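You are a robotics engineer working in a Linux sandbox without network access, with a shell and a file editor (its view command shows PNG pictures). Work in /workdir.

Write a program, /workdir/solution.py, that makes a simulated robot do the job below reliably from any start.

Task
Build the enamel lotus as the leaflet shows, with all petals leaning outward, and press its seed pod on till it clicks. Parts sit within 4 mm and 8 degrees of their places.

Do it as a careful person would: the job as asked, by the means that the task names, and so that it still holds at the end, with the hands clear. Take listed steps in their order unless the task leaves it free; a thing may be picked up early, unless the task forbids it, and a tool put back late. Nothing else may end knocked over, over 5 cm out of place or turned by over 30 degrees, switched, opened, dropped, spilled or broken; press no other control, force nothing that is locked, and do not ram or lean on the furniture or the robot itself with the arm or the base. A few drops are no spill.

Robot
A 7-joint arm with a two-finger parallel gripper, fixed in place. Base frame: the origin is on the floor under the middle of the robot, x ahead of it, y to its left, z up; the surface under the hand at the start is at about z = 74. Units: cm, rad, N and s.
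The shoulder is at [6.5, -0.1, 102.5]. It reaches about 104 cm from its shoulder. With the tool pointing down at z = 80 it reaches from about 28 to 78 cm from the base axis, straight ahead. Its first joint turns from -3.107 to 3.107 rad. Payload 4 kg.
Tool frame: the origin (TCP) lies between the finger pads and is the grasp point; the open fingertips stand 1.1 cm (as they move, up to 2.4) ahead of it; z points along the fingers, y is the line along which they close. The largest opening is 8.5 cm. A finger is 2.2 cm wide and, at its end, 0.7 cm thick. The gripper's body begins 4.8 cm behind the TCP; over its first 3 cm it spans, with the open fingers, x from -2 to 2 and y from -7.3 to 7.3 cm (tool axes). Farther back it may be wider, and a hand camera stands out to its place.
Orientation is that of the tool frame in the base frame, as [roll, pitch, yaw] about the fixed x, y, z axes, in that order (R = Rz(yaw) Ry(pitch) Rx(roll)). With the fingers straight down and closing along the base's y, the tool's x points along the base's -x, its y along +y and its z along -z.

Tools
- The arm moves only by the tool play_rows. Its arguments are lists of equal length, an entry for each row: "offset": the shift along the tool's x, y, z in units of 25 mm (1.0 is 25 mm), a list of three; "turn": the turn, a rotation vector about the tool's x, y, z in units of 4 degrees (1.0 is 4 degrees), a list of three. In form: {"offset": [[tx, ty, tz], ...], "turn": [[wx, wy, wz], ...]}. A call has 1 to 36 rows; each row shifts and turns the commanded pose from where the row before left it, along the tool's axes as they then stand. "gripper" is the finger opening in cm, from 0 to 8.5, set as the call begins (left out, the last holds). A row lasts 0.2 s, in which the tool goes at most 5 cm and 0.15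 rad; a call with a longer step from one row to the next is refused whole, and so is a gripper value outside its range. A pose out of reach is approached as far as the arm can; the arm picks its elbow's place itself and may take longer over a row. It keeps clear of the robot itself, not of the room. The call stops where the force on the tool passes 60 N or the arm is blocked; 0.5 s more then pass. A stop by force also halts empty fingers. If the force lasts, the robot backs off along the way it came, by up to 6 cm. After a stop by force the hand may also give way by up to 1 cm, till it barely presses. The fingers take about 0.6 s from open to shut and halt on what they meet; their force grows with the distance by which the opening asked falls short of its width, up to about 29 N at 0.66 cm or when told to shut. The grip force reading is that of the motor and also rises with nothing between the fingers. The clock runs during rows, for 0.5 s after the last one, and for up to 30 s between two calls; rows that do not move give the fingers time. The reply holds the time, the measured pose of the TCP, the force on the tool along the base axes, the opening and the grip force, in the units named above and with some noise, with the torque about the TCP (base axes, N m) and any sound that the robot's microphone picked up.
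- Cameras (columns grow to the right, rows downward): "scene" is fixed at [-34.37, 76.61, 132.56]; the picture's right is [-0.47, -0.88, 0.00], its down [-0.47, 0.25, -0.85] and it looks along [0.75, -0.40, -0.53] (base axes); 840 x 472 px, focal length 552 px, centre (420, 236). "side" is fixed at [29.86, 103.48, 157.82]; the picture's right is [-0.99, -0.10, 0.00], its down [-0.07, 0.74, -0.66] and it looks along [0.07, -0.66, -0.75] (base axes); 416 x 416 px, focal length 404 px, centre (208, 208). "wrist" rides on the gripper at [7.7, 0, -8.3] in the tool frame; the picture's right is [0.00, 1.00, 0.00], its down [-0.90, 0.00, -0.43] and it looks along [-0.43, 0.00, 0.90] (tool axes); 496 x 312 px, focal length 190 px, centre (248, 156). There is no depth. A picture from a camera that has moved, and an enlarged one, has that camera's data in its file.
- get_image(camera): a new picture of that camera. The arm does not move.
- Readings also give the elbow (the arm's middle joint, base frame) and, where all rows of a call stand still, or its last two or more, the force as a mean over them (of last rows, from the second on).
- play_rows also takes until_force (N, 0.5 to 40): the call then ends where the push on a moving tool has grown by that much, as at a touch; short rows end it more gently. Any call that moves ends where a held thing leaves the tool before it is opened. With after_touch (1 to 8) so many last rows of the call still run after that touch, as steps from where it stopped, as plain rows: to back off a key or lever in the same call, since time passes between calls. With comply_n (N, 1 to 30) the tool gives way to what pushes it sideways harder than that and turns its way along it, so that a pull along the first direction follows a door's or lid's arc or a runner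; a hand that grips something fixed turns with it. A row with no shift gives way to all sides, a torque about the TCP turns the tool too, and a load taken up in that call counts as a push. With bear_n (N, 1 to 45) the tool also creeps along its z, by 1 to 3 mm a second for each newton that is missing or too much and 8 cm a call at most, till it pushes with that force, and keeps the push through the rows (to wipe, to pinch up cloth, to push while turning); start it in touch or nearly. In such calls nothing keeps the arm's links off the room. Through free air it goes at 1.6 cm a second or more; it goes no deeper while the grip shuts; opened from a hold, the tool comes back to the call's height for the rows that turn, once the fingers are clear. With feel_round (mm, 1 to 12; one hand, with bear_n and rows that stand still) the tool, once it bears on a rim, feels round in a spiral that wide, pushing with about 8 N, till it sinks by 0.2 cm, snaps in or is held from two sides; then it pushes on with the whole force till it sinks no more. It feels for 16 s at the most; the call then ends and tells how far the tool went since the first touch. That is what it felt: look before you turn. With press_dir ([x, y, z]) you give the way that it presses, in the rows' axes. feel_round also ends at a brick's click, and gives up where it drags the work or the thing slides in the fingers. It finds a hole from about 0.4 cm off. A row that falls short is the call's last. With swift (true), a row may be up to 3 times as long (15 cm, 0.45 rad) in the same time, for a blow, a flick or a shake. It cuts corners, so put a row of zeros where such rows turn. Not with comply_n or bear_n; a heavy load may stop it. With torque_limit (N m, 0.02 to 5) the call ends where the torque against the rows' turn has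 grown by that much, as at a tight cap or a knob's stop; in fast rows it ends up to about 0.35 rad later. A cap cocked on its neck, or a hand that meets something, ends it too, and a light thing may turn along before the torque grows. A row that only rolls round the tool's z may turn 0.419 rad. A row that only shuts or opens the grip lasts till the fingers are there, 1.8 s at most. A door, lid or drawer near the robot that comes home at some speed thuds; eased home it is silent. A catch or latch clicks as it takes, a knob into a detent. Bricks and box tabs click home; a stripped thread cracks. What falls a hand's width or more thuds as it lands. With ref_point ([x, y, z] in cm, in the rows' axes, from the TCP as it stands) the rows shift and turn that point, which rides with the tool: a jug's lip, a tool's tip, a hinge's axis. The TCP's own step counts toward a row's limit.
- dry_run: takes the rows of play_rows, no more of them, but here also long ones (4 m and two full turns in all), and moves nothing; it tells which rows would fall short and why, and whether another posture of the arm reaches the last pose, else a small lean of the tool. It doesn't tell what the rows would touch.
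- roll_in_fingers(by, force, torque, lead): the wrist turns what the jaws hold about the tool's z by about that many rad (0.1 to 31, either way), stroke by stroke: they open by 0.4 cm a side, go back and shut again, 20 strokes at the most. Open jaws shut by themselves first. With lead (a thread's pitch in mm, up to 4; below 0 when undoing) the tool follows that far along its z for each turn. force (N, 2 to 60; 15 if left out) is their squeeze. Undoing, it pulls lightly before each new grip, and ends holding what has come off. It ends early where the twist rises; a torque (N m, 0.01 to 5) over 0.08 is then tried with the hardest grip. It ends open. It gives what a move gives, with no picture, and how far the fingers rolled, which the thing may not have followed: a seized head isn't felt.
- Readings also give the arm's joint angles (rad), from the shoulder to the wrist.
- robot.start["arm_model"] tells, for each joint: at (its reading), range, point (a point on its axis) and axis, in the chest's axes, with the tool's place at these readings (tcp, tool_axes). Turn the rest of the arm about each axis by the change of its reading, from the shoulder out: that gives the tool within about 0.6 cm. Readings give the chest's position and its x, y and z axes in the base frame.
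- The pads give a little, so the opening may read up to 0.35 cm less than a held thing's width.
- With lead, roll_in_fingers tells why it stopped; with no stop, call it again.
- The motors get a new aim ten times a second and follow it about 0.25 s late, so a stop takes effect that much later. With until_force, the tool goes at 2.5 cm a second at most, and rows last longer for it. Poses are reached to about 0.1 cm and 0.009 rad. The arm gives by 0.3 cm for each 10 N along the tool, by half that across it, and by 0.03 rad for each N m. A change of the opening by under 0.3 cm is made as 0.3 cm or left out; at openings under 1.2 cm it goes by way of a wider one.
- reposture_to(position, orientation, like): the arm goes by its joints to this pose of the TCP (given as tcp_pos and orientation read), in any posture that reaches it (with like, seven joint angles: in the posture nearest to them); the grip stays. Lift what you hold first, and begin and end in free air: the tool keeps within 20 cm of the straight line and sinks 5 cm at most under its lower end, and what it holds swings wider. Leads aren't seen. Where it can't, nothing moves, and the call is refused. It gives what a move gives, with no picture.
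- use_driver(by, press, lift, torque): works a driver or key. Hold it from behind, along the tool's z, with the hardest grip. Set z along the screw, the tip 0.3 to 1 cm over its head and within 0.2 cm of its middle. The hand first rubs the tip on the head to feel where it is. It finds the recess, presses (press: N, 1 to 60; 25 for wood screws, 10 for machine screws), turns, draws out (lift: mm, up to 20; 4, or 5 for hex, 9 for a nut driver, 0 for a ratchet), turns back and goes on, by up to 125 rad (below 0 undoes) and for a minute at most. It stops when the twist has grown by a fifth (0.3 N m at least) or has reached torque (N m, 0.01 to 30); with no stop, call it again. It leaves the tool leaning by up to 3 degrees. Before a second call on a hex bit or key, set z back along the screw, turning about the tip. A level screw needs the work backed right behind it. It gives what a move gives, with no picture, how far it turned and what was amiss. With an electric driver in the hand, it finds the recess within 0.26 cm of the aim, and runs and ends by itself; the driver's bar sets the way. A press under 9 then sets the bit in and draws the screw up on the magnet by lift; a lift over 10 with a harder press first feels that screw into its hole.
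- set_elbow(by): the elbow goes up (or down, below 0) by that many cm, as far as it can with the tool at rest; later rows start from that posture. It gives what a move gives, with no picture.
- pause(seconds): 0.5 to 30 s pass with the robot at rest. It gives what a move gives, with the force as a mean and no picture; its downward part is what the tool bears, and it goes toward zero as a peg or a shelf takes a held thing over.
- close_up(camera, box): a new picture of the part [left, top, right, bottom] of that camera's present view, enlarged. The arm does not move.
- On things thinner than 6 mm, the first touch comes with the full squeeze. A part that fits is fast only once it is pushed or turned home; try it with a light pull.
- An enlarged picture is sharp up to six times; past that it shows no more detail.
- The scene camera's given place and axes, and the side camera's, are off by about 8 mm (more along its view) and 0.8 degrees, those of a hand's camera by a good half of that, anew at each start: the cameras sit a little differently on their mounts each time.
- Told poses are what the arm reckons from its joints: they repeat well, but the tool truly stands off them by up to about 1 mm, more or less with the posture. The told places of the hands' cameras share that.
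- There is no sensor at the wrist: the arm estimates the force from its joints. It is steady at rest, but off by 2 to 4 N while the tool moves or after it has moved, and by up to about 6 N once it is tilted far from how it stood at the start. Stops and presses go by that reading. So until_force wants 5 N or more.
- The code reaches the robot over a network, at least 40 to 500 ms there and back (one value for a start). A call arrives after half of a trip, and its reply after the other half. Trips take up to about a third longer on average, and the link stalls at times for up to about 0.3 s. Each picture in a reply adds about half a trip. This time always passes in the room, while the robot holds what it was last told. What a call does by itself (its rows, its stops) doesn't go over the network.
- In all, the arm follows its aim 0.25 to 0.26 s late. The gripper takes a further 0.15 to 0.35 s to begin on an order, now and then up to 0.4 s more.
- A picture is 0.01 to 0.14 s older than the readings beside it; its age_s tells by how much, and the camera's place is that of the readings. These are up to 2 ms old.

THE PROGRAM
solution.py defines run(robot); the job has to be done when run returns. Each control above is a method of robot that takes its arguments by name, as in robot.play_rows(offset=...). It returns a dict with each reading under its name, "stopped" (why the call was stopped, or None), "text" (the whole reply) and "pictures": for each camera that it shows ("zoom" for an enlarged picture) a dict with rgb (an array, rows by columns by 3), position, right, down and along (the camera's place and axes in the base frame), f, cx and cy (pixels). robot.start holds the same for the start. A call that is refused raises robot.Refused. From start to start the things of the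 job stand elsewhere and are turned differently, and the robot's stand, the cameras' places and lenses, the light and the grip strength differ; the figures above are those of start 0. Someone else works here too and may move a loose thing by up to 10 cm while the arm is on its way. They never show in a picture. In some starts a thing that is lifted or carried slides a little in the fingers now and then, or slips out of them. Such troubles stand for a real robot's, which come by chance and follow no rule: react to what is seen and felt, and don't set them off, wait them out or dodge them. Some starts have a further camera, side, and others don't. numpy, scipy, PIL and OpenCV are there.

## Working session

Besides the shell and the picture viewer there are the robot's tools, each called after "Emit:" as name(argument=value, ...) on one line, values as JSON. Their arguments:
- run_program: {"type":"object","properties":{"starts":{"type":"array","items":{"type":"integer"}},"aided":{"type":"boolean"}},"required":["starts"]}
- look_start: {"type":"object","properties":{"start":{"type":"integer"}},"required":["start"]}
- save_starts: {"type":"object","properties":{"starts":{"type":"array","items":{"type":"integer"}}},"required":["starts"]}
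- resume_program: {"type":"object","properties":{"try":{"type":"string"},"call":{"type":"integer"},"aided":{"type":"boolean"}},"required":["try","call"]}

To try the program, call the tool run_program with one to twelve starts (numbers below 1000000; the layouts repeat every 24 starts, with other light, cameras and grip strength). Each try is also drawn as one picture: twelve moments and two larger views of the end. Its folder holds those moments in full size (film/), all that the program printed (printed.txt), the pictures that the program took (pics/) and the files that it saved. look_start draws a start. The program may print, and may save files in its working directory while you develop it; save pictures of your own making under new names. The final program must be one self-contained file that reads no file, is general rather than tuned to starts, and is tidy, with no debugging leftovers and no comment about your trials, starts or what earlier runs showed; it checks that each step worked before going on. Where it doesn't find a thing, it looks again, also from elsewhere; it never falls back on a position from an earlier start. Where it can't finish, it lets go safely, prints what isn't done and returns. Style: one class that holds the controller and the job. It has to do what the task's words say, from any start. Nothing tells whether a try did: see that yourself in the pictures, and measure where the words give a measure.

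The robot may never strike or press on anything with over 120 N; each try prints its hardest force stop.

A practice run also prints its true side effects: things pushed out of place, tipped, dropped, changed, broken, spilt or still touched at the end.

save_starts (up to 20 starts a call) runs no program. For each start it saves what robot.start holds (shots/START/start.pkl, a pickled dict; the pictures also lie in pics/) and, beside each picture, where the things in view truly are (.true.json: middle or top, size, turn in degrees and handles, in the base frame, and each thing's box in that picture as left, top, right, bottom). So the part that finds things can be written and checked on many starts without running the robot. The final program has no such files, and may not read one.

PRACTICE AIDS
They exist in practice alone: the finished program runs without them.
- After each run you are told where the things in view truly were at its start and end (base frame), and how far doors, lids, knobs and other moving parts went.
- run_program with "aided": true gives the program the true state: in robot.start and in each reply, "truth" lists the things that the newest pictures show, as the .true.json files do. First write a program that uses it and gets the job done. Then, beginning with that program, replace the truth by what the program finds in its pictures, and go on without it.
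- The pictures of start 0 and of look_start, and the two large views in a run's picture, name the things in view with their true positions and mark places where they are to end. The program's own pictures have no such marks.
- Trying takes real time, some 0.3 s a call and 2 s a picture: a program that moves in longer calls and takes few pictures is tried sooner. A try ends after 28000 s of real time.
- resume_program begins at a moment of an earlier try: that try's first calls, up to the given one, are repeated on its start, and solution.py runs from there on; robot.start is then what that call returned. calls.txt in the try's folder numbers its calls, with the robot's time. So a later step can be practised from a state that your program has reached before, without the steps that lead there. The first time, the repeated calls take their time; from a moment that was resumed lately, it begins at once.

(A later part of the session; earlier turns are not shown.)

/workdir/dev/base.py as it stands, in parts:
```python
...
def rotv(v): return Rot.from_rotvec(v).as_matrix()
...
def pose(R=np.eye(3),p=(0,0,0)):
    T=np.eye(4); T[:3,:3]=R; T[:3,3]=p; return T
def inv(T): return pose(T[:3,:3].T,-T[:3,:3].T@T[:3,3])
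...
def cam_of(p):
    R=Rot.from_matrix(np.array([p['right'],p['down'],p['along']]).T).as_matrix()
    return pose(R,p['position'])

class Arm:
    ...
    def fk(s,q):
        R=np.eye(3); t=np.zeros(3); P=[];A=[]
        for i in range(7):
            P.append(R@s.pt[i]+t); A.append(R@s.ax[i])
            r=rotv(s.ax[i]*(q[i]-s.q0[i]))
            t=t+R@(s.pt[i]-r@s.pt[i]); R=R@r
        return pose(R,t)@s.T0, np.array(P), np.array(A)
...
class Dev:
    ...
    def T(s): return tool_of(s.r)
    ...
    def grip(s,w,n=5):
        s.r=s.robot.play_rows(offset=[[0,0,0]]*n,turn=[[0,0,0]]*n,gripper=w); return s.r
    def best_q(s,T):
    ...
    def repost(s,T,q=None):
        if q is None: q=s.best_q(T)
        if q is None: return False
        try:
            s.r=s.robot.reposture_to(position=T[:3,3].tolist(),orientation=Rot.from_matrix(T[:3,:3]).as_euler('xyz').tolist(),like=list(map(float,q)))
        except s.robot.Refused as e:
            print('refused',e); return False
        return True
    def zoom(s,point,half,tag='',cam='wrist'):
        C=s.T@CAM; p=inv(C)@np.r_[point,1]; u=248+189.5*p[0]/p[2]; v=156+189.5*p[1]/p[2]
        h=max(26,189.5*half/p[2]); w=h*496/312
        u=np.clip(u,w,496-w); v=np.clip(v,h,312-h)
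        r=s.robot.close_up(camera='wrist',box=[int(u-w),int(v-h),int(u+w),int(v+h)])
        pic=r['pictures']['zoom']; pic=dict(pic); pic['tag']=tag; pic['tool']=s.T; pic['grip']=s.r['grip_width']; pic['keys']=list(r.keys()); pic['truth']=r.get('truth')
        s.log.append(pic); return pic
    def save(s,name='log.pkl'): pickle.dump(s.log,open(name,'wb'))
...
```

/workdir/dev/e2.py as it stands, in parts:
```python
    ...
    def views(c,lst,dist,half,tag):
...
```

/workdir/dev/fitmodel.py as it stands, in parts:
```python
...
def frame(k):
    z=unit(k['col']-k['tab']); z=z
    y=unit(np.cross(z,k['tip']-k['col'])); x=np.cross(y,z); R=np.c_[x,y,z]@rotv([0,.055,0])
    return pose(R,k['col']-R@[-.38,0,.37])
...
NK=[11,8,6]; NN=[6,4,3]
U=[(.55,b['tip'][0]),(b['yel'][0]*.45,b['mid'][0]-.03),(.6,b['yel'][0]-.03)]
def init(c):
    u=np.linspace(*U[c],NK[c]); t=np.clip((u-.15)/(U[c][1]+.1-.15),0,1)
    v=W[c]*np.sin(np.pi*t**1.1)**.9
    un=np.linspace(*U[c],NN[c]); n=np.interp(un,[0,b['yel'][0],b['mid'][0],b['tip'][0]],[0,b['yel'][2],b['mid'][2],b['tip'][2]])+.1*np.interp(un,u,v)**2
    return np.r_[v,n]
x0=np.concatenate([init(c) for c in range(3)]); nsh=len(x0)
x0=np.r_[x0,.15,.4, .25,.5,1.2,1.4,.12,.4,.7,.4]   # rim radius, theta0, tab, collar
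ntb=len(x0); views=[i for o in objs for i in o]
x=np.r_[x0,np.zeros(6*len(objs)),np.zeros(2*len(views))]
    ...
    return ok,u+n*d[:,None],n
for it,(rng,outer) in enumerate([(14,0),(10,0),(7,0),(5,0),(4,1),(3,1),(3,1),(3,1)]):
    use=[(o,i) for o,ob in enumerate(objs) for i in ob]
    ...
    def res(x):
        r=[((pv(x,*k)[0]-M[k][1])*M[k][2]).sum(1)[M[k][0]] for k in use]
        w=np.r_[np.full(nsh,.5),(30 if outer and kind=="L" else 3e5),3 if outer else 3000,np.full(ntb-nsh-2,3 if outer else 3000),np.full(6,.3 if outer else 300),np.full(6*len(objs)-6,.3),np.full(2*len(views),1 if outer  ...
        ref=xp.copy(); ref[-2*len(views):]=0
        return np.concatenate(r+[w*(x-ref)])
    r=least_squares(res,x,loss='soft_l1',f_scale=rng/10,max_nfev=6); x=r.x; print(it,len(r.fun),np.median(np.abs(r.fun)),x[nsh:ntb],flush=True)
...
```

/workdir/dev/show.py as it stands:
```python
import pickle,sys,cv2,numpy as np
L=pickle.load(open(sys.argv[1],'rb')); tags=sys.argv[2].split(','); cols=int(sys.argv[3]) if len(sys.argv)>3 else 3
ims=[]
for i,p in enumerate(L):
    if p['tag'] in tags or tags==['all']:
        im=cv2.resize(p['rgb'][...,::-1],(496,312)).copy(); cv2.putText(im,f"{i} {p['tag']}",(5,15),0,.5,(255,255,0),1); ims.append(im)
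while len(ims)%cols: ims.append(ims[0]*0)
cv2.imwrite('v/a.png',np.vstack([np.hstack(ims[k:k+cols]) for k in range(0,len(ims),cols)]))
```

View /workdir/v/a.png

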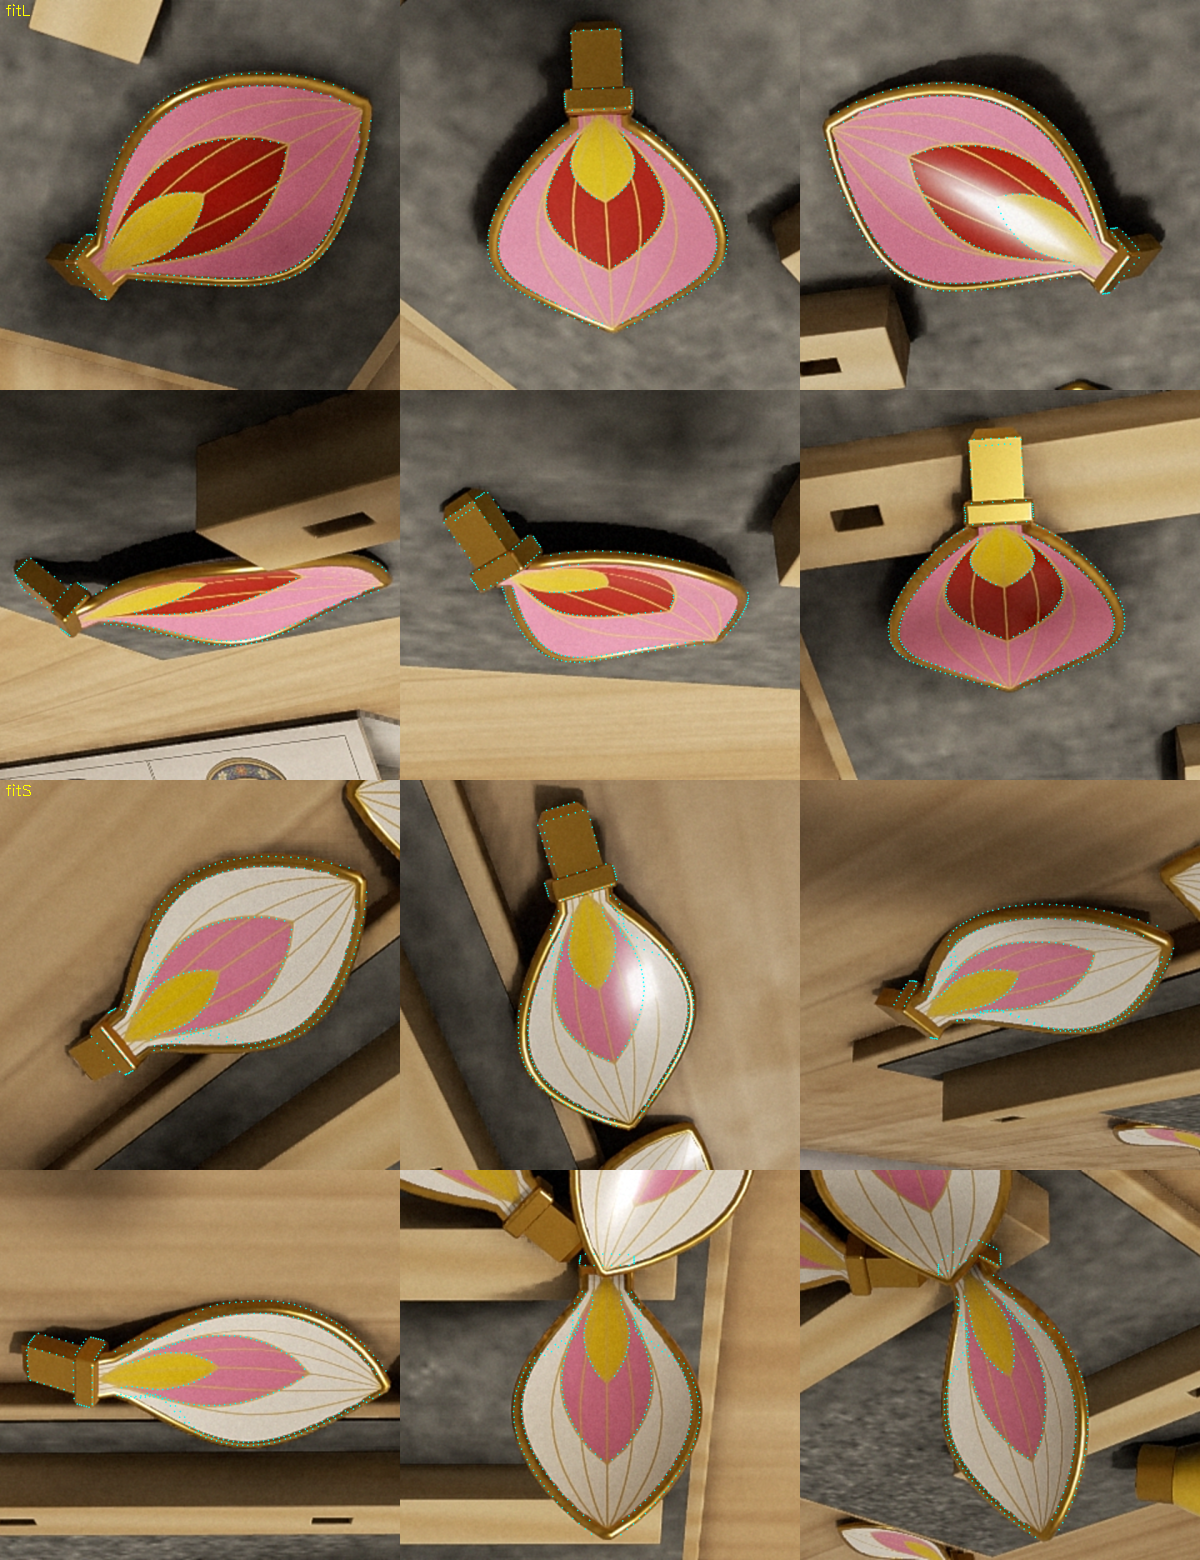

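```bash
cd /workdir; sed -i 's/(30 if outer and kind=="L" else 3e5),3 if outer else 3000,/3e5,3e5,/; s/x0=np.r_\[x0,.15,.4, .25,.5,/x0=np.r_[x0,.132,.88, .25,.5,/; s/rotv(\[0,.055,0\])/rotv([0,.075,0])/' dev/fitmodel.py
export OMP_NUM_THREADS=1; (python3 dev/fitmodel.py L > v/L.txt 2>&1 & python3 dev/fitmodel.py S > v/S.txt 2>&1; wait); tail -n 3 v/L.txt v/S.txt
python3 - <<'E'
import sys; sys.path.insert(0,'dev')
from base import *
import cv2
np.set_printoptions(precision=3,suppress=True,linewidth=200)
for k in 'LS':
    m=pickle.load(open(f'dev/model_{k}.pkl','rb')); print(k,np.degrees(m['al']),m['h'])
    print(m['curves'][0].T); r=m['dense'][0]; print('widest',r[r[:,1].argmax()])
D=np.load('dev/D0.npy'); D[2,3]-=.04
L=pickle.load(open('runs/005_start0/log.pkl','rb')); L6=pickle.load(open('runs/006_start0/log.pkl','rb'))
def ortho(p,T,ext,s):
    a=np.arange(-ext*s,ext*s)/s; A,B=np.meshgrid(a,-a); P=np.stack([A,B,0*A],-1)@T[:3,:3].T+T[:3,3]; C=cam_of(p)@D
    Q=(P-C[:3,3])@C[:3,:3]; u=Q[...,:2]/Q[...,2:]*p['f']+[p['cx']-.5,p['cy']-.5]
    return cv2.remap(p['rgb'][...,::-1],u[...,0].astype('f4'),u[...,1].astype('f4'),cv2.INTER_CUBIC)
def grid(im,ext,s,st):
    for k in np.arange(-int(ext/st),int(ext/st)+1)*st:
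        q=int(round((k+ext)*s)); cv2.line(im,(q,0),(q,im.shape[0]),(255,255,0) if abs(k)>1e-6 else (0,0,255),1); cv2.line(im,(0,q),(im.shape[0],q),(255,255,0) if abs(k)>1e-6 else (0,0,255),1)
    return im
row=[]
for a,r in ((0,4.6),(36,2.7)):
    R=rotv([0,0,.2001+np.radians(a)]); row.append(grid(ortho(L[0],pose(R,[38.786,32.6415,81.8]+R@[r,0,0]),1,150),1,150,.25))
row.append(grid(ortho(L[0],pose(R,[38.786,32.6415,83.1]),1,150),1,150,.25))
R=rotv([0,0,np.radians(-60)])
row.append(grid(ortho(L[17],pose(R,[26.6,56.8,76.5]+R@[8,-8,0]),2,75),2,75,.25))
b=[p for p in L6 if p['tag']=='board']
r2=[grid(ortho(b[0],pose(R,[26.6,56.8,76.5]),15,20),15,20,2),grid(ortho(b[3],pose(rotv([0,0,np.radians(-44)]),[71.3,13.1,76.5]),15,20),15,20,2)]
cv2.imwrite('v/a.png',np.vstack([np.hstack(row),np.hstack(r2)]))
E
```

```text
==> v/L.txt <==
7 3743 0.25041052246495765 [ 0.132  0.88   0.257  0.507  1.201  1.416 -0.275  0.429  0.662  0.42 ]
[33.207 51.701 75.848] tilt 52.26529846899102 [ 0.128 52.265 83.315]
[21.601 47.652 77.187] tilt 64.45568633436854 [-3.059 64.417 20.468]

==> v/S.txt <==
7 2288 0.23304616890828223 [0.132 0.88  0.26  0.503 1.195 1.405 0.139 0.412 0.679 0.453]
[66.174 -1.136 74.756] tilt 72.63273312942194 [-47.871  63.578  85.181]
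[59.226 13.041 76.474] tilt 3.270243629352505 [ 0.183  3.265 45.965]
L 45.0 [ 0.113 -0.209  0.018  0.002  0.01   0.039 -0.004]
[[ 0.55   1.081  1.611  2.142  2.672  3.203  3.734  4.264  4.795  5.325  5.856  6.387  6.917]
 [ 0.701  1.211  1.661  2.049  2.359  2.567  2.652  2.598  2.405  2.075  1.634  1.078  0.332]
 [-0.028 -0.057 -0.01   0.081  0.185  0.272  0.316  0.309  0.243  0.144  0.049 -0.007  0.015]]
widest [3.799 2.653 0.318]
S 22.0 [ 0.119 -0.171  0.018  0.002 -0.12   0.1   -0.012]
[[ 0.55   1.053  1.556  2.059  2.562  3.065  3.568  4.07   4.573  5.076  5.579  6.082  6.585]
 [ 0.602  0.806  0.829  1.325  1.878  2.028  2.108  2.065  1.917  1.655  1.308  0.88   0.281]
 [ 0.007 -0.137 -0.147 -0.072  0.04   0.138  0.192  0.21   0.204  0.194  0.196  0.231  0.317]]
widest [3.629 2.111 0.196]
```

View /workdir/v/a.png

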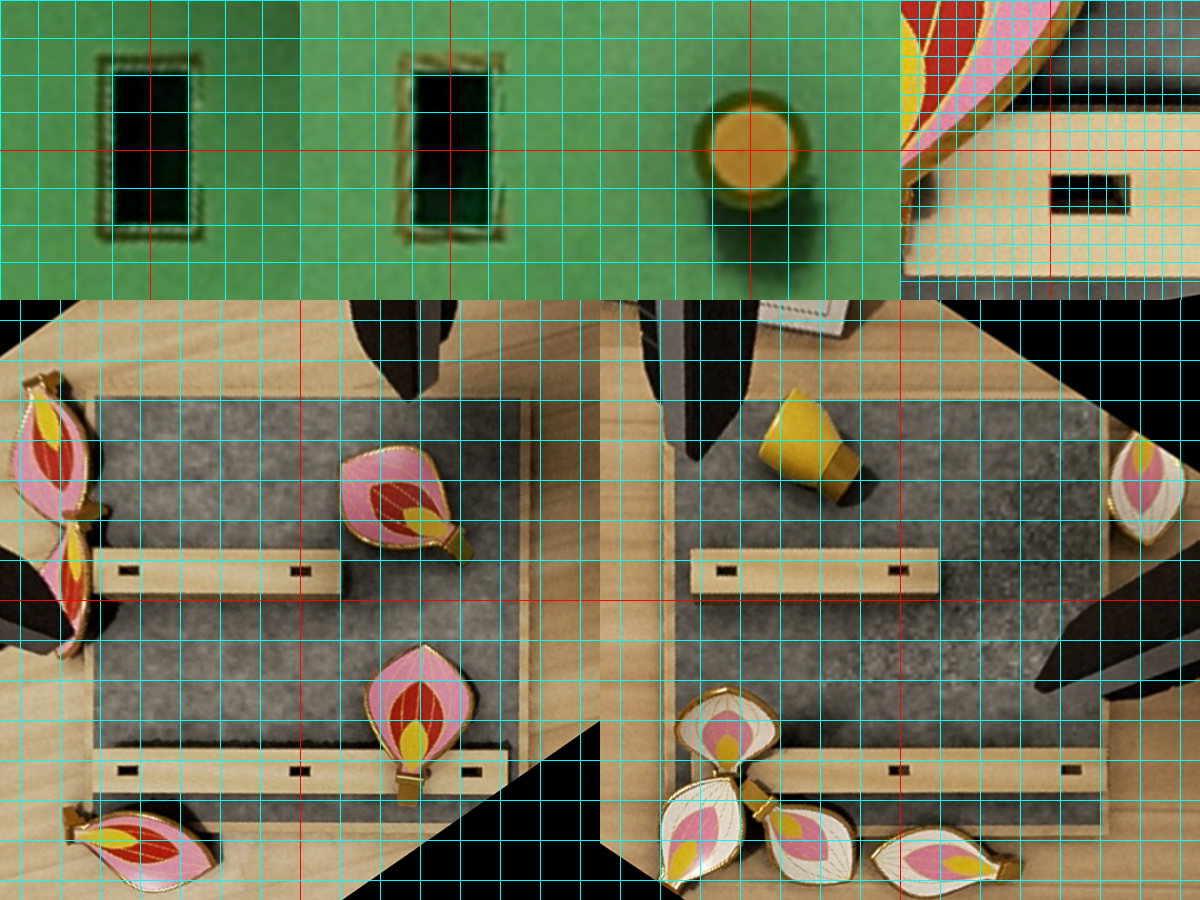

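```bash
cd /workdir; python3 - <<'E'
s=open('dev/fitmodel.py').read()
s=s.replace("    un=np.linspace(*U[c],NN[c]); n=","    if c==0: v=np.interp(np.linspace(0,12,NK[0]),np.arange(13),[0.701,1.211,1.661,2.049,2.359,2.567,2.652,2.598,2.405,2.075,1.634,1.078,0.332])*(1 if kind=='L' else .8)\n    un=np.linspace(*U[c],NN[c]); n=")
s=s.replace("(14,0),(10,0),(7,0),(5,0),(4,1),(3,1),(3,1),(3,1)","(12,0),(7,0),(5,0),(4,0),(4,1),(3,1),(3,1),(3,1),(3,1)")
s=s.replace("np.full(ntb-nsh-2,3 if outer else 3000)","np.full(ntb-nsh-2,60 if outer else 3000)").replace("ref[-2*len(views):]=0","ref[-2*len(views):]=0; ref[nsh:ntb]=x0[nsh:ntb]")
s=s.replace("return np.concatenate(r+[w*(x-ref)])","return np.concatenate(r+[w*(x-ref),4*np.diff(x[:NK[0]],3),10*np.diff(x[NK[0]:NK[0]+NN[0]],3)])")
s=s.replace("1.2,1.4,.12,.4,.7,.4]","1.2,1.4,.125,.415,.68,.42]")
open('dev/fitmodel.py','w').write(s)
E
export OMP_NUM_THREADS=1; (python3 dev/fitmodel.py L > v/L.txt 2>&1 & python3 dev/fitmodel.py S > v/S.txt 2>&1; wait); tail -n 3 v/L.txt v/S.txt
python3 - <<'E'
import pickle,numpy as np
np.set_printoptions(precision=3,suppress=True,linewidth=200)
for k in 'LS':
    m=pickle.load(open(f'/workdir/dev/model_{k}.pkl','rb')); print(k,np.degrees(m['al']),m['h'])
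    for c in m['curves']: print(c.T)
E
```

```text
==> v/L.txt <==
8 3774 0.22027303216042168 [0.132 0.88  0.256 0.506 1.225 1.22  0.069 0.426 0.668 0.418]
[33.239 51.723 75.835] tilt 52.68721913939322 [-0.09  52.687 83.134]
[21.611 47.649 77.181] tilt 64.97979365574363 [-3.305 64.935 20.225]

==> v/S.txt <==
8 2404 0.21818410461306714 [0.132 0.88  0.259 0.503 1.202 1.413 0.129 0.412 0.679 0.444]
[66.17  -1.131 74.755] tilt 72.71714217135329 [-47.959  63.664  85.054]
[59.251 13.075 76.472] tilt 3.313231169954659 [ 0.262  3.303 46.057]
L 45.0 [ 0.107 -0.2    0.018  0.002  0.007  0.04  -0.005]
[[ 0.55   1.081  1.611  2.142  2.672  3.203  3.734  4.264  4.795  5.325  5.856  6.387  6.917]
 [ 0.701  1.211  1.661  2.049  2.36   2.568  2.654  2.599  2.407  2.078  1.64   1.085  0.325]
 [-0.03  -0.055 -0.005  0.09   0.199  0.291  0.341  0.338  0.277  0.182  0.091  0.041  0.068]]
[[ 1.285  1.758  2.231  2.704  3.178  3.651  4.124  4.597  5.07 ]
 [ 0.805  1.043  1.232  1.333  1.33   1.216  0.989  0.644  0.151]
 [-0.071 -0.075 -0.091 -0.116 -0.147 -0.18  -0.212 -0.24  -0.26 ]]
[[ 0.6    0.971  1.342  1.713  2.084  2.455  2.826]
 [ 0.47   0.539  0.66   0.707  0.641  0.472  0.189]
 [ 0.049 -0.023 -0.091 -0.155 -0.215 -0.272 -0.324]]
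S 22.0 [ 0.133 -0.177  0.019  0.002 -0.069  0.074 -0.009]
[[ 0.55   1.053  1.556  2.059  2.562  3.065  3.568  4.07   4.573  5.076  5.579  6.082  6.585]
 [ 0.617  0.967  1.326  1.632  1.873  2.041  2.107  2.066  1.916  1.653  1.308  0.876  0.275]
 [-0.006 -0.066 -0.058 -0.005  0.069  0.14   0.19   0.215  0.215  0.204  0.206  0.242  0.335]]
[[ 1.22   1.676  2.132  2.588  3.043  3.499  3.955  4.411  4.866]
 [ 0.653  0.845  0.994  1.073  1.075  0.985  0.8    0.523  0.108]
 [-0.029 -0.047 -0.065 -0.079 -0.09  -0.095 -0.092 -0.081 -0.059]]
[[ 0.6    0.947  1.294  1.641  1.988  2.335  2.682]
 [ 0.363  0.401  0.516  0.561  0.508  0.385  0.171]
 [ 0.071  0.01  -0.046 -0.096 -0.14  -0.179 -0.212]]
```

```bash
cd /workdir; python3 - <<'E'
import pickle,numpy as np
def fmt(a): return '['+', '.join(f'{x:.3f}' for x in a)+']'
out=''
for k,name in (('L','large'),('S','small')):
    m=pickle.load(open(f'dev/model_{k}.pkl','rb'))
    out+=f'    "{name}": dict(lean={np.degrees(m["al"]):.0f}, borders=[\n'
    for c in m['curves']:
        out+=f'        ({c[0,0]:.3f}, {c[-1,0]:.3f},\n         {fmt(c[:,1])},\n         {fmt(c[:,2])}),\n'
    out+='    ]),\n'
open('dev/shapes.txt','w').write(out)
head='''"""Builds the enamel lotus: five large petals, five small petals, then the seed pod.

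All lengths are in cm. Poses are 4 x 4 matrices in the base frame unless said otherwise.
"""
from types import SimpleNamespace as Record

import cv2
import numpy as np
from scipy.interpolate import CubicSpline
from scipy.ndimage import gaussian_filter1d
from scipy.optimize import least_squares
from scipy.spatial import cKDTree
from scipy.spatial.transform import Rotation

rad = np.radians
UP = np.array([0.0, 0.0, 1.0])


# ---------------------------------------------------------------- geometry

def unit(v):
    v = np.asarray(v, float)
    return v / np.maximum(np.linalg.norm(v, axis=-1, keepdims=True), 1e-12)


def rot(vector):
    return cv2.Rodrigues(np.asarray(vector, float))[0]


def rot_vector(R):
    return Rotation.from_matrix(R).as_rotvec()


def pose(R=np.eye(3), p=(0, 0, 0)):
    T = np.eye(4)
    T[:3, :3], T[:3, 3] = R, p
    return T


def flat_pose(p, yaw):
    return pose(rot([0, 0, yaw]), p)


def inverse(T):
    return pose(T[:3, :3].T, -T[:3, :3].T @ T[:3, 3])


def apply(T, points):
    return np.asarray(points) @ T[:3, :3].T + T[:3, 3]


def shifted(T, by):
    return pose(T[:3, :3], T[:3, 3] + by)


def angle_between(a, b):
    return float(np.arccos(np.clip(unit(a) @ unit(b), -1, 1)))


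def turn_between(A, B):
    return float(np.linalg.norm(rot_vector(A[:3, :3].T @ B[:3, :3])))


def heading(v):
    return float(np.arctan2(v[1], v[0]))


def level(angle):
    return np.array([np.cos(angle), np.sin(angle), 0.0])


def grid(*axes):
    return np.stack(np.meshgrid(*axes, indexing="ij"), -1).reshape(-1, len(axes))


def box_points(low, high, step):
    return grid(*[np.linspace(a, b, int(np.ceil((b - a) / step)) + 1) for a, b in zip(low, high)])


# ---------------------------------------------------------------- the parts

# A petal's frame sits under its collar, z up the tab, x the way the blade leans. Its rim, middle
# zone and yellow heart are each given along the blade: (from, to, half widths, heights).
PETAL_SHAPES = {
'''+out+'''}
RIM_RADIUS, RIM_FOOT, BLADE_THICKNESS = 0.132, 0.88, 0.2
TAB_LENGTH = 1.4
PLATE_HEIGHT, PLATE_RADIUS, PEG_HEIGHT = 7.8, 5.8, 1.3
SLOT_RING = {"large": (4.6, 0.0), "small": (2.7, rad(36))}
FELT_HEIGHT, RACK_HEIGHT, BOARD_HALF = 0.9, 2.5, 12.0
RACKS = [((-10.5, -9.65), (10.5, -7.35)), ((-10.5, 0.35), (2.0, 2.65))]
RACK_SLOTS = [(-8.6, -8.5), (0.0, -8.5), (8.6, -8.5), (-8.6, 1.5), (0.0, 1.5)]


def petal_model(lean, borders):
    """The painted borders of a petal, the points of its body and the place to hold it."""
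    s, c = np.sin(rad(lean)), np.cos(rad(lean))
    blade = pose(np.array([[s, 0, -c], [0, 1, 0], [c, 0, s]]), [0, 0, 0.35])
    curves = []
    for (first, last, widths, heights), count in zip(borders, (44, 26, 14)):
        u = np.linspace(first, last, count)
        spline = CubicSpline(np.linspace(first, last, len(widths)), np.c_[widths, heights])
        curves.append(np.c_[u, spline(u)])

    def terms(p):
        u, v = p[:, 0], p[:, 1] ** 2
        return np.c_[u ** 0, u, u ** 2, u ** 3, v, v * u, v * u ** 2]

    known = np.vstack(curves)
    surface = np.linalg.lstsq(terms(known), known[:, 2], rcond=None)[0]
    rows = []
    for zone, curve in enumerate(curves):
        for side in (1, -1):
            p = curve * [1, side, 1]
            along = unit(np.gradient(p, axis=0))
            slope = [(terms(p + d) - terms(p)) @ surface / 0.01 for d in 0.01 * np.eye(3)[:2]]
            out = side * unit(np.cross(np.c_[-slope[0], -slope[1], np.ones(len(p))], along))
            rows.append((p, along, out, side * np.cross(along, out), np.full(len(p), zone)))
    p, along, out, face, zone = (np.concatenate(column) for column in zip(*rows))
    rim = curves[0]
    inside = grid(np.arange(0.2, rim[-1, 0], 0.35), np.arange(-2.8, 2.81, 0.35), [0.0])
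    inside = inside[np.abs(inside[:, 1]) < np.interp(inside[:, 0], rim[:, 0], rim[:, 1]) - 0.15]
    inside[:, 2] = terms(inside) @ surface - 0.08
    stem = np.vstack([box_points((-0.15, -0.4, -1.3), (0.15, 0.4, 0), 0.4),
                      box_points((-0.3, -0.58, 0.1), (0.3, 0.58, 0.32), 0.4)])
    widest = rim[rim[:, 1].argmax()]
    R = blade[:3, :3]
    return Record(
        points=apply(blade, p), along=along @ R.T, out=out @ R.T, face=face @ R.T, zone=zone,
        body=np.vstack([apply(blade, p[zone == 0][::2]), apply(blade, inside), stem]),
        waist=apply(blade, widest * [1, 0, 1]), width=2 * widest[1], blade=blade,
        heart=apply(blade, [1.75, 0, -0.15]), middle=apply(blade, [3.4, 0, -0.25]))


PETALS = {kind: petal_model(**shape) for kind, shape in PETAL_SHAPES.items()}


def slot_poses(kind):
    """Where petals of this kind sit, in the frame of the stand's plate."""
    radius, first = SLOT_RING[kind]
    return [flat_pose(radius * level(a), a) for a in first + rad(72) * np.arange(5)]


# ---------------------------------------------------------------- fitting outlines to pictures
#
# An outline is a function of the eye's place (in the part's frame) that gives the visible edge
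# points, their directions along and out, and the colour change expected on the way out.

ZONE_COLOURS = np.array([[0, 1, -1], [-1, 1, 0], [0.5, -1, 0.5]])


def petal_outline(kind):
    m = PETALS[kind]

    def outline(eye):
        sight = unit(eye - m.points)
        facing = (sight * m.face).sum(1)
        side = np.sign(np.median(facing))
        face = side * m.face
        swing = np.maximum(RIM_FOOT, np.arctan2((sight * m.out).sum(1), side * facing))[:, None]
        on_rim = RIM_RADIUS * (np.sin(swing) * face - np.cos(swing) * m.out)
        points = m.points + np.where(m.zone[:, None] == 0, on_rim, (side < 0) * BLADE_THICKNESS * face)
        seen = side * facing > 0.3
        return points[seen], m.along[seen], m.out[seen], ZONE_COLOURS[m.zone[seen]]
    return outline


def slots_outline(slots):
    rows = []
    for slot in slots:
        for axis, half, spread in ((0, 0.265, np.linspace(-0.38, 0.38, 5)), (1, 0.52, (-0.13, 0, 0.13))):
            for sign in (1, -1):
                out, along = sign * slot[:3, axis], slot[:3, 1 - axis]
                rows += [(slot[:3, 3] + half * out + t * along, along, out, np.full(3, 0.5)) for t in spread]
    columns = [np.array(column) for column in zip(*rows)]
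    return lambda eye: columns


STAND_OUTLINE = slots_outline(slot_poses("large") + slot_poses("small"))


def project(view, points):
    local = apply(inverse(view.camera), points)
    return local[..., :2] / np.maximum(local[..., 2:], 0.5) * view.f + view.centre


def find_edges(view, T, outline, reach):
    """Searches across each outline point, `reach` cm either way, for its colour change."""
    points, along, out, colours = outline(apply(inverse(T), view.camera[:3, 3]))
    world = apply(T, points)
    pixels = project(view, world)
    height, width = view.rgb.shape[:2]
    depth = (world - view.camera[:3, 3]) @ view.camera[:3, 2]
    shown = (depth > 2) & (pixels > 2).all(1) & (pixels < [width - 3, height - 3]).all(1)
    if shown.sum() < 8:
        return None
    points, world, pixels, along, out, colours = (a[shown] for a in (points, world, pixels, along, out, colours))
    normals = unit((project(view, world + 0.01 * along @ T[:3, :3].T) - pixels)[:, ::-1] * [1, -1])
    normals *= np.sign(((project(view, world + 0.01 * out @ T[:3, :3].T) - pixels) * normals).sum(1))[:, None]
    scale = view.f / depth[shown].mean()
    span = max(2.0, reach * scale)
    step = max(0.5, span / 16)
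    steps = np.arange(-np.ceil(span / step) - 4, np.ceil(span / step) + 5) * step
    spots = (pixels[:, None] + normals[:, None] * steps[:, None]).astype(np.float32)
    samples = cv2.remap(view.rgb, spots[..., 0], spots[..., 1], cv2.INTER_LINEAR, borderMode=cv2.BORDER_REPLICATE)
    change = gaussian_filter1d((samples * colours[:, None]).sum(2), 1.8, axis=1, order=1)[:, 4:-4]
    steps = steps[4:-4]
    best = (change * (1 - 0.4 * (steps / span) ** 2)).argmax(1).clip(1, len(steps) - 2)
    before, peak, after = (change[np.arange(len(best)), best + k] for k in (-1, 0, 1))
    found = (peak > max(1.2, 0.2 * np.percentile(peak, 70))) & (peak > 0.97 * np.maximum(before, after))
    miss = steps[best] + step * np.clip(0.5 * (before - after) / np.minimum(before - 2 * peak + after, -1e-6), -1, 1)
    return Record(points=points, world=world, normals=normals, miss=miss, found=found, scale=scale,
                  pixels=pixels + normals * miss[:, None])


def fit_outline(views, T, outline, reaches, free=(1, 1, 1, 1, 1, 1)):
    """Moves a pose till its outline lies on the edges in the views.

    `free` marks the turns about and the shifts along the base axes that may change. Returns the
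    pose and the share of the outline that agrees with the pictures.
    """
    free = np.array(free, bool)
    share = 0.0
    for reach in reaches:
        edges = [(view, find_edges(view, T, outline, reach)) for view in views]
        edges = [(view, e) for view, e in edges if e]
        if sum(e.found.sum() for _, e in edges) < 12:
            return T, 0.0
        pivot = np.vstack([e.world for _, e in edges]).mean(0)
        slopes, misses, limits = [], [], []
        for view, e in edges:
            local = apply(inverse(view.camera), e.world)
            pull = np.c_[e.normals, -(e.normals * local[:, :2]).sum(1) / local[:, 2]] * view.f / local[:, 2:]
            pull = pull @ view.camera[:3, :3].T / e.scale
            slopes.append(np.c_[np.cross(e.world - pivot, pull), pull][e.found][:, free])
            misses.append(e.miss[e.found] / e.scale)
            limits.append(np.full(e.found.sum(), max(0.04, 0.9 / e.scale)))
        slopes, misses, limits = np.vstack(slopes), np.concatenate(misses), np.concatenate(limits)
        damping = np.diag(np.array([8, 8, 8, 0.6, 0.6, 0.6])[free] * reach ** 2)
        move = np.zeros(free.sum())
        for width in (1.0, 0.5, 0.3, 0.2):
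            weights = 1 / (1 + ((misses - slopes @ move) / (width * reach)) ** 2) ** 2
            move = np.linalg.solve(slopes.T * weights @ slopes + damping, slopes.T * weights @ misses)
        share = (np.abs(misses - slopes @ move) < limits).sum() / sum(len(e.found) for _, e in edges)
        twist = np.zeros(6)
        twist[free] = move
        R = rot(twist[:3])
        T = pose(R, pivot + twist[3:] - R @ pivot) @ T
    return T, float(share)


COARSE = (0.8, 0.6, 0.5, 0.4, 0.3, 0.2, 0.15)
FINE = (0.3, 0.2, 0.15, 0.1, 0.08, 0.08)
UPRIGHT = (0, 0, 1, 1, 1, 1)

# The wrist camera's nominal place in the tool frame.
WRIST_CAMERA = pose(rot([0, -0.4444, 0]) @ rot([0, 0, np.pi / 2]), [7.668, 0, -8.29])


def make_view(picture, mount=np.eye(4)):
    axes = Rotation.from_matrix(np.array([picture[k] for k in ("right", "down", "along")]).T).as_matrix()
    told = pose(axes, picture["position"])
    return Record(rgb=np.asarray(picture["rgb"], np.float32), f=picture["f"], told=told, camera=told @ mount,
                  centre=np.array([picture["cx"], picture["cy"]]) - 0.5, tool=told @ inverse(WRIST_CAMERA))


def fingertip(opening):
    """How far the fingertips stand ahead of the TCP."""
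    return np.sqrt(5.75 ** 2 - (opening / 2 - 0.57) ** 2) - 3.3
'''
open('dev/p1.py','w').write(head)
E
cat > dev/e4.py <<'E'
D0=np.array(DZERO)
def run(robot):
    d=Dev(robot); np.set_printoptions(precision=3,suppress=True,linewidth=200)
    def st(tag): print(tag,{k:d.r[k] for k in ('stopped','tcp_pos','contact_force','moment','grip_width','grip_force')}, [l for l in d.r['text'].split('\n') if 'sound' in l or 'click' in l])
    def look(pt,half,tag):
        d.r=robot.pause(seconds=.6); return make_view(d.zoom(pt,half,tag),D0)
    def scene(point,half,tag,cam='scene'):
        p=robot.start['pictures'][cam]; q=inv(cam_of(p))@np.r_[point,1]; u=p['cx']+p['f']*q[0]/q[2]; v=p['cy']+p['f']*q[1]/q[2]; h=p['f']*half/q[2]
        pic=dict(robot.close_up(camera=cam,box=[int(u-h),int(v-h),int(u+h),int(v+h)])['pictures']['zoom']); pic['tag']=tag; d.log.append(pic)
    def ds(T): return T[:3,3],Rot.from_matrix(T[:3,:3]).as_euler('xyz',degrees=True)
    m=PETALS['large']; ol=petal_outline('large')
    P=pose(Rot.from_euler('xyz',[-0.09,52.687,83.134],degrees=True).as_matrix(),[33.239,51.723,75.835])
    b=rad(22); z=np.array([np.sin(b),0,-np.cos(b)]); x=np.array([-np.cos(b),0,-np.sin(b)])
    R=np.c_[x,np.cross(z,x),z]; G=pose(R,m.waist-R@[-.35,0,fingertip(5.3)-.55])
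    T=P@G; print(T,apply(T,[[-1.1,0,fingertip(5.3)],[1.1,0,fingertip(5.3)]]))
    d.repost(shifted(T,[0,0,15])); d.grip(6.5); d.rows(shifted(T,-4*T[:3,2]))
    v=look(apply(P,m.middle),4.5,'pre'); P2,s=fit_outline([v],P,ol,FINE); print('pre',ds(P2),s)
    d.rows(T,step=1.,until_force=8); st('down')
    d.grip(0,8); st('grip')
    v=look(apply(P,m.middle),4.5,'grip'); P2,s=fit_outline([v],P,ol,FINE); print('gripped',ds(P2),s, ds(G@inv(v.tool)@P2))
    d.rows(shifted(d.T,[0,0,18]),step=2.); st('lift')
    H=inv(G); v=look(apply(d.T@H,m.middle),4.5,'held'); P2,s=fit_outline([v],v.tool@H,ol,FINE); H=inv(v.tool)@P2; print('held',ds(G@H),s)
    S=flat_pose([38.786,32.6415,81.8],.2001); slot=S@slot_poses('large')[1]
    T=slot@inv(H); d.repost(shifted(T,[0,0,8])); d.rows(shifted(T,[0,0,2.2]),step=2)
    for k in range(2):
        v=look(slot[:3,3]+[0,0,2],6,'over'); P2,s=fit_outline([v],v.tool@H,ol,FINE); H=inv(v.tool)@P2; S2,s2=fit_outline([v],S,STAND_OUTLINE,FINE,UPRIGHT)
        print('over',ds(G@H),s,ds(S2),s2,'rel',ds(inv(S2@slot_poses('large')[1])@P2))
        T=S2@slot_poses('large')[1]@inv(H); d.rows(shifted(T,[0,0,1.7])); st('al')
    scene(slot[:3,3]+[0,0,2],6,'sc')
    for h in (1.2,.8,.4,0.05):
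        d.rows(shifted(T,[0,0,h]),step=.2,until_force=6); st('ins %.1f'%h)
        v=look(slot[:3,3]+[0,0,2],6,'in'); P2,s=fit_outline([v],v.tool@H,ol,FINE); print('  inhand',ds(G@inv(v.tool)@P2),s,'rel',ds(inv(S2@slot_poses('large')[1])@P2))
    d.grip(6.3); st('open')
    d.rows(shifted(d.T,-4*d.T[:3,2]),step=1)
    v=look(slot[:3,3]+[0,0,2],6,'done'); P2,s=fit_outline([v],slot,ol,FINE); print('done',ds(inv(S2@slot_poses('large')[1])@P2),s)
    scene(slot[:3,3]+[0,0,2],6,'sc')
    d.save()
E
cat > dev/mk.sh <<'E'
python3 - "$1" <<'P'
import sys,numpy as np
D=np.load('dev/D0.npy'); D[2,3]-=.04
open('solution.py','w').write(open('dev/base.py').read()+open('dev/p1.py').read()+open(sys.argv[1]).read().replace('DZERO',str(D.tolist())))
P
E
sh dev/mk.sh dev/e4.py; python3 -c "
exec(open('solution.py').read()); print(WRIST_CAMERA.round(4))"
```

```text
[[ 0.     -0.9029 -0.4299  7.668 ]
 [ 1.      0.      0.      0.    ]
 [ 0.     -0.4299  0.9029 -8.29  ]
 [ 0.      0.      0.      1.    ]]
```

Emit:
run_program(starts=[0], aided=true)

```text
start 0: the program ran to its end; ended at 51 s after 37 calls; force stops 0; side effects: none; picture: runs/007_start0/film.png
truly, at the start (base frame, cm): lotus stand middle [38.8, 32.6, 78.5], turned 101.0 degrees; large petal middle [11.4, 58.5, 74.8], turned -51.0 degrees; large petal middle [33.6, 54.7, 75.2], turned 83.0 degrees; large petal middle [24.3, 48.7, 76.0], turned 20.0 degrees; large petal middle [21.9, 68.0, 75.0], turned -135.0 degrees; large petal middle [27.5, 73.0, 74.5], turned -126.0 degrees; small petal middle [60.0, 13.8, 79.1], turned 46.0 degrees; small petal middle [55.2, 11.5, 75.8], turned 15.0 degrees; small petal middle [64.3, 1.0, 74.7], turned 89.0 degrees; small petal middle [59.5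, 7.9, 75.6], turned 11.0 degrees; small petal middle [87.0, 9.1, 74.5], turned -133.0 degrees; seed pod middle [73.4, 21.4, 76.4], turned -140.0 degrees; large petal board middle [26.6, 56.8, 75.2], turned -60.0 degrees
truly, at the end (base frame, cm): lotus stand middle [38.8, 32.6, 78.5], turned 101.0 degrees; large petal middle [11.4, 58.5, 74.8], turned -51.0 degrees; large petal middle [33.6, 54.7, 75.2], turned 83.0 degrees; large petal middle [24.3, 48.7, 76.0], turned 20.0 degrees; large petal middle [21.9, 68.0, 75.0], turned -135.0 degrees; large petal middle [27.5, 73.0, 74.5], turned -126.0 degrees; small petal middle [60.0, 13.8, 79.1], turned 46.0 degrees; small petal middle [55.2, 11.5, 75.8], turned 15.0 degrees; small petal middle [64.3, 1.0, 74.7], turned 89.0 degrees; small petal middle [59.5, 7.9, 75.6], turned 11.0 degrees; small petal middle [87.0, 9.1, 74.5], turned -133.0 degrees; seed pod middle [73.4, 21.4, 76.4], turned -140.0 degrees; large petal board middle [26.6, 56.8, 75.2], turned -60.0 degrees; lotus leaflet middle [75.5, 48.3, 87.3], turned -54.0 degrees; small petal board middle [71.3, 13.1, 75.2], turned -44.0 degrees
 53.99, 86.78], 'contact_force': [0.8, 0.2, -0.1], 'moment': [-0.01, 0.24, 0.04], 'grip_width': 0.0, 'grip_force': 20.9} []
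held (array([ 0.017, -0.091,  0.374]), array([-2.197,  4.36 ,  4.027])) 0.1130952380952381
over (array([ 0.017, -0.091,  0.374]), array([-2.197,  4.36 ,  4.027])) 0.0 (array([38.81 , 32.625, 81.781]), array([ 0.   ,  0.   , 11.505])) 1.0 rel (array([-0.011,  0.038,  2.264]), array([-0.044,  0.079, -0.404]))
al {'stopped': None, 'tcp_pos': [39.71, 38.36, 87.73], 'contact_force': [-0.7, -0.8, 1.7], 'moment': [0.0, 0.15, 0.06], 'grip_width': 0.0, 'grip_force': 21.0} []
over (array([ 0.017, -0.091,  0.374]), array([-2.197,  4.36 ,  4.027])) 0.0 (array([38.78 , 32.639, 81.772]), array([ 0.   ,  0.   , 11.434])) 0.9759036144578314 rel (array([-0.043, -0.121,  1.673]), array([-0.03 ,  0.078,  0.145]))
al {'stopped': None, 'tcp_pos': [39.59, 38.4, 87.72], 'contact_force': [-0.2, -0.9, 1.3], 'moment': [0.05, 0.19, 0.04], 'grip_width': 0.0, 'grip_force': 21.7} []
ins 1.2 {'stopped': None, 'tcp_pos': [39.62, 38.44, 87.3], 'contact_force': [-0.4, -1.1, 2.2], 'moment': [-0.02, 0.25, 0.06], 'grip_width': 0.0, 'grip_force': 21.2} []
  inhand (array([ 0.017, -0.091,  0.374]), array([-2.197,  4.36 ,  4.027])) 0.0 rel (array([ 0.075, -0.028,  1.254]), array([-0.055,  0.07 , -0.335]))
ins 0.8 {'stopped': None, 'tcp_pos': [39.69, 38.34, 86.75], 'contact_force': [-0.4, -0.6, 2.1], 'moment': [-0.06, 0.28, 0.09], 'grip_width': 0.0, 'grip_force': 21.5} []
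  inhand (array([ 0.017, -0.091,  0.374]), array([-2.197,  4.36 ,  4.027])) 0.0 rel (array([-0.011, -0.063,  0.731]), array([ 0.239, -0.046,  0.002]))
ins 0.4 {'stopped': None, 'tcp_pos': [39.53, 38.45, 86.45], 'contact_force': [0.4, -0.8, 2.3], 'moment': [-0.05, 0.36, 0.1], 'grip_width': 0.0, 'grip_force': 21.6} []
  inhand (array([ 0.017, -0.091,  0.374]), array([-2.197,  4.36 ,  4.027])) 0.0 rel (array([0.027, 0.055, 0.393]), array([ 0.26 , -0.055,  0.008]))
ins 0.1 {'stopped': None, 'tcp_pos': [39.67, 38.39, 86.12], 'contact_force': [-0.3, -1.2, 2.4], 'moment': [0.05, 0.22, 0.11], 'grip_width': 0.0, 'grip_force': 21.1} []
  inhand (array([ 0.017, -0.091,  0.374]), array([-2.197,  4.36 ,  4.027])) 0.0 rel (array([ 0.008, -0.092,  0.054]), array([-0.211,  0.144,  0.014]))
open {'stopped': None, 'tcp_pos': [39.66, 38.39, 86.12], 'contact_force': [-0.3, -1.2, 2.4], 'moment': [0.04, 0.21, 0.1], 'grip_width': 6.28, 'grip_force': 0.1} []
done (array([ 0.003, -0.003,  0.028]), array([0.   , 0.   , 0.031])) 0.0
```

```bash
cd /workdir; head -14 runs/007_start0/printed.txt; python3 dev/show.py runs/007_start0/log.pkl pre,grip,held 3
```

```text
[[-0.102 -0.993 -0.06  33.778]
 [-0.854  0.118 -0.507 56.259]
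 [ 0.51  -0.001 -0.86  77.356]
 [ 0.     0.     0.     1.   ]] [[33.768 56.154 75.023]
 [33.543 54.275 76.146]]
pre (array([33.208, 51.725, 75.804]), array([-0.161, 52.629, 82.986])) 0.9821428571428571
down {'stopped': None, 'tcp_pos': [30.41, 54.1, 85.76], 'contact_force': [0.8, -0.3, 0.3], 'moment': [0.16, 0.14, -0.05], 'grip_width': 6.51, 'grip_force': 0.0} []
grip {'stopped': None, 'tcp_pos': [30.36, 54.11, 85.72], 'contact_force': [0.8, -0.7, 0.1], 'moment': [0.2, 0.15, -0.09], 'grip_width': 0.0, 'grip_force': 20.7} []
gripped (array([33.168, 51.726, 75.952]), array([-2.187, 53.785, 81.567])) 0.48214285714285715 (array([ 8.021, -2.808, -3.126]), array([-10.084,   7.611,  11.813]))
lift {'stopped': None, 'tcp_pos': [30.35, 53.99, 86.78], 'contact_force': [0.8, 0.2, -0.1], 'moment': [-0.01, 0.24, 0.04], 'grip_width': 0.0, 'grip_force': 20.9} []
held (array([ 0.017, -0.091,  0.374]), array([-2.197,  4.36 ,  4.027])) 0.1130952380952381
over (array([ 0.017, -0.091,  0.374]), array([-2.197,  4.36 ,  4.027])) 0.0 (array([38.81 , 32.625, 81.781]), array([ 0.   ,  0.   , 11.505])) 1.0 rel (array([-0.011,  0.038,  2.264]), array([-0.044,  0.079, -0.404]))
al {'stopped': None, 'tcp_pos': [39.71, 38.36, 87.73], 'contact_force': [-0.7, -0.8, 1.7], 'moment': [0.0, 0.15, 0.06], 'grip_width': 0.0, 'grip_force': 21.0} []
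over (array([ 0.017, -0.091,  0.374]), array([-2.197,  4.36 ,  4.027])) 0.0 (array([38.78 , 32.639, 81.772]), array([ 0.   ,  0.   , 11.434])) 0.9759036144578314 rel (array([-0.043, -0.121,  1.673]), array([-0.03 ,  0.078,  0.145]))
```

View /workdir/v/a.png

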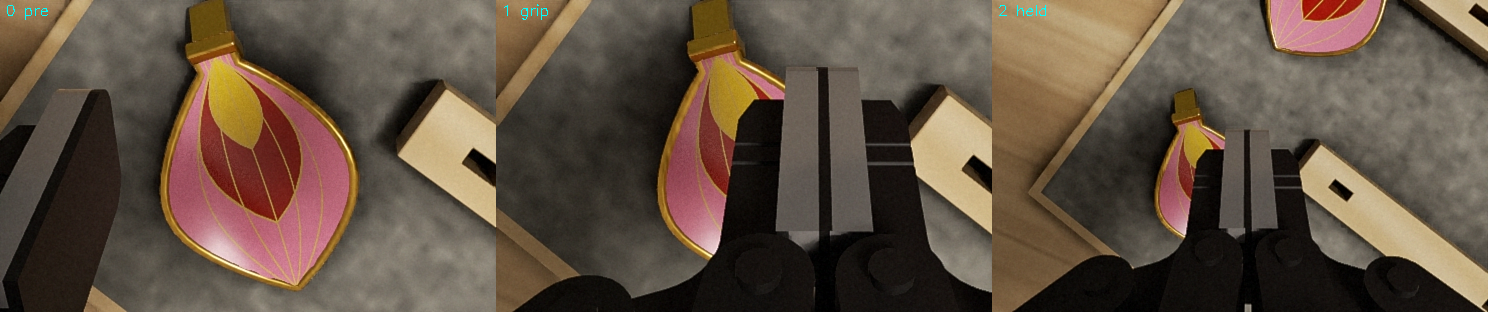

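```bash
cd /workdir; head -12 runs/007_start0/calls.txt; python3 - <<'E'
import sys; sys.path.insert(0,'dev')
from base import *
np.set_printoptions(precision=3,suppress=True,linewidth=200)
s=pickle.load(open('shots/0/start.pkl','rb')); a=Arm(s)
T=np.array([[-0.102,-0.993,-0.06,33.778],[-0.854,0.118,-0.507,56.259],[0.51,-0.001,-0.86,77.356],[0,0,0,1]]); T[:3,:3]=Rot.from_matrix(T[:3,:3]).as_matrix()
class R: start=s
d=Dev(R)
for h in (15,10,8,5,0):
    U=T.copy(); U[2,3]+=h; print(h,d.best_q(U), np.linalg.norm(U[:3,3]-30.95*U[:3,2]-[6,0,102.5]))
print(a.pt,a.ax,a.q0)
F,P,A=a.fk(np.zeros(7)); print(F,P,A)
E
```

```text
1 1.9 s play_rows
2 5.2 s play_rows
3 6.5 s pause
4 6.6 s close_up
5 7.8 s play_rows
6 10.7 s play_rows
7 11.9 s pause
8 12.0 s close_up
9 12.9 s play_rows
10 14.2 s pause
11 14.3 s close_up
12 29.9 s reposture_to
15 None 79.52876041282609
10 None 78.64532787250958
8 None 78.37852474705088
5 None 78.07273185657314
0 None 77.81783422148298
[[  6.01   0.02  89.64]
 [  6.53  -0.11 102.48]
 [  8.41   4.6  122.91]
 [  9.05   9.63 143.33]
 [ 13.69  29.68 139.96]
 [ 16.34  39.79 138.25]
 [ 16.31  39.79 121.51]] [[ 0.     0.     1.   ]
 [-0.968  0.25   0.   ]
 [-0.06  -0.231 -0.971]
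 [-0.967  0.255 -0.001]
 [-0.252 -0.954  0.162]
 [-0.967  0.256  0.001]
 [ 0.001  0.     1.   ]] [ 1.318  0.242  0.005  1.492 -0.002  1.409  1.831]
[[ -1.     -0.     -0.      5.986]
 [  0.     -1.      0.      0.158]
 [ -0.      0.      1.    206.935]
 [  0.      0.      0.      1.   ]] [[  6.01    0.02   89.64 ]
 [  6.014  -0.516 102.48 ]
 [  6.012  -1.158 123.52 ]
 [  6.008  -0.519 144.551]
 [  6.005   0.118 165.395]
 [  6.002   0.139 175.985]
 [  5.995   0.154 192.725]] [[ 0.  0.  1.]
 [-0.  1.  0.]
 [ 0. -0. -1.]
 [ 0.  1. -0.]
 [ 0. -0. -1.]
 [ 0.  1. -0.]
 [ 0. -0. -1.]]
```

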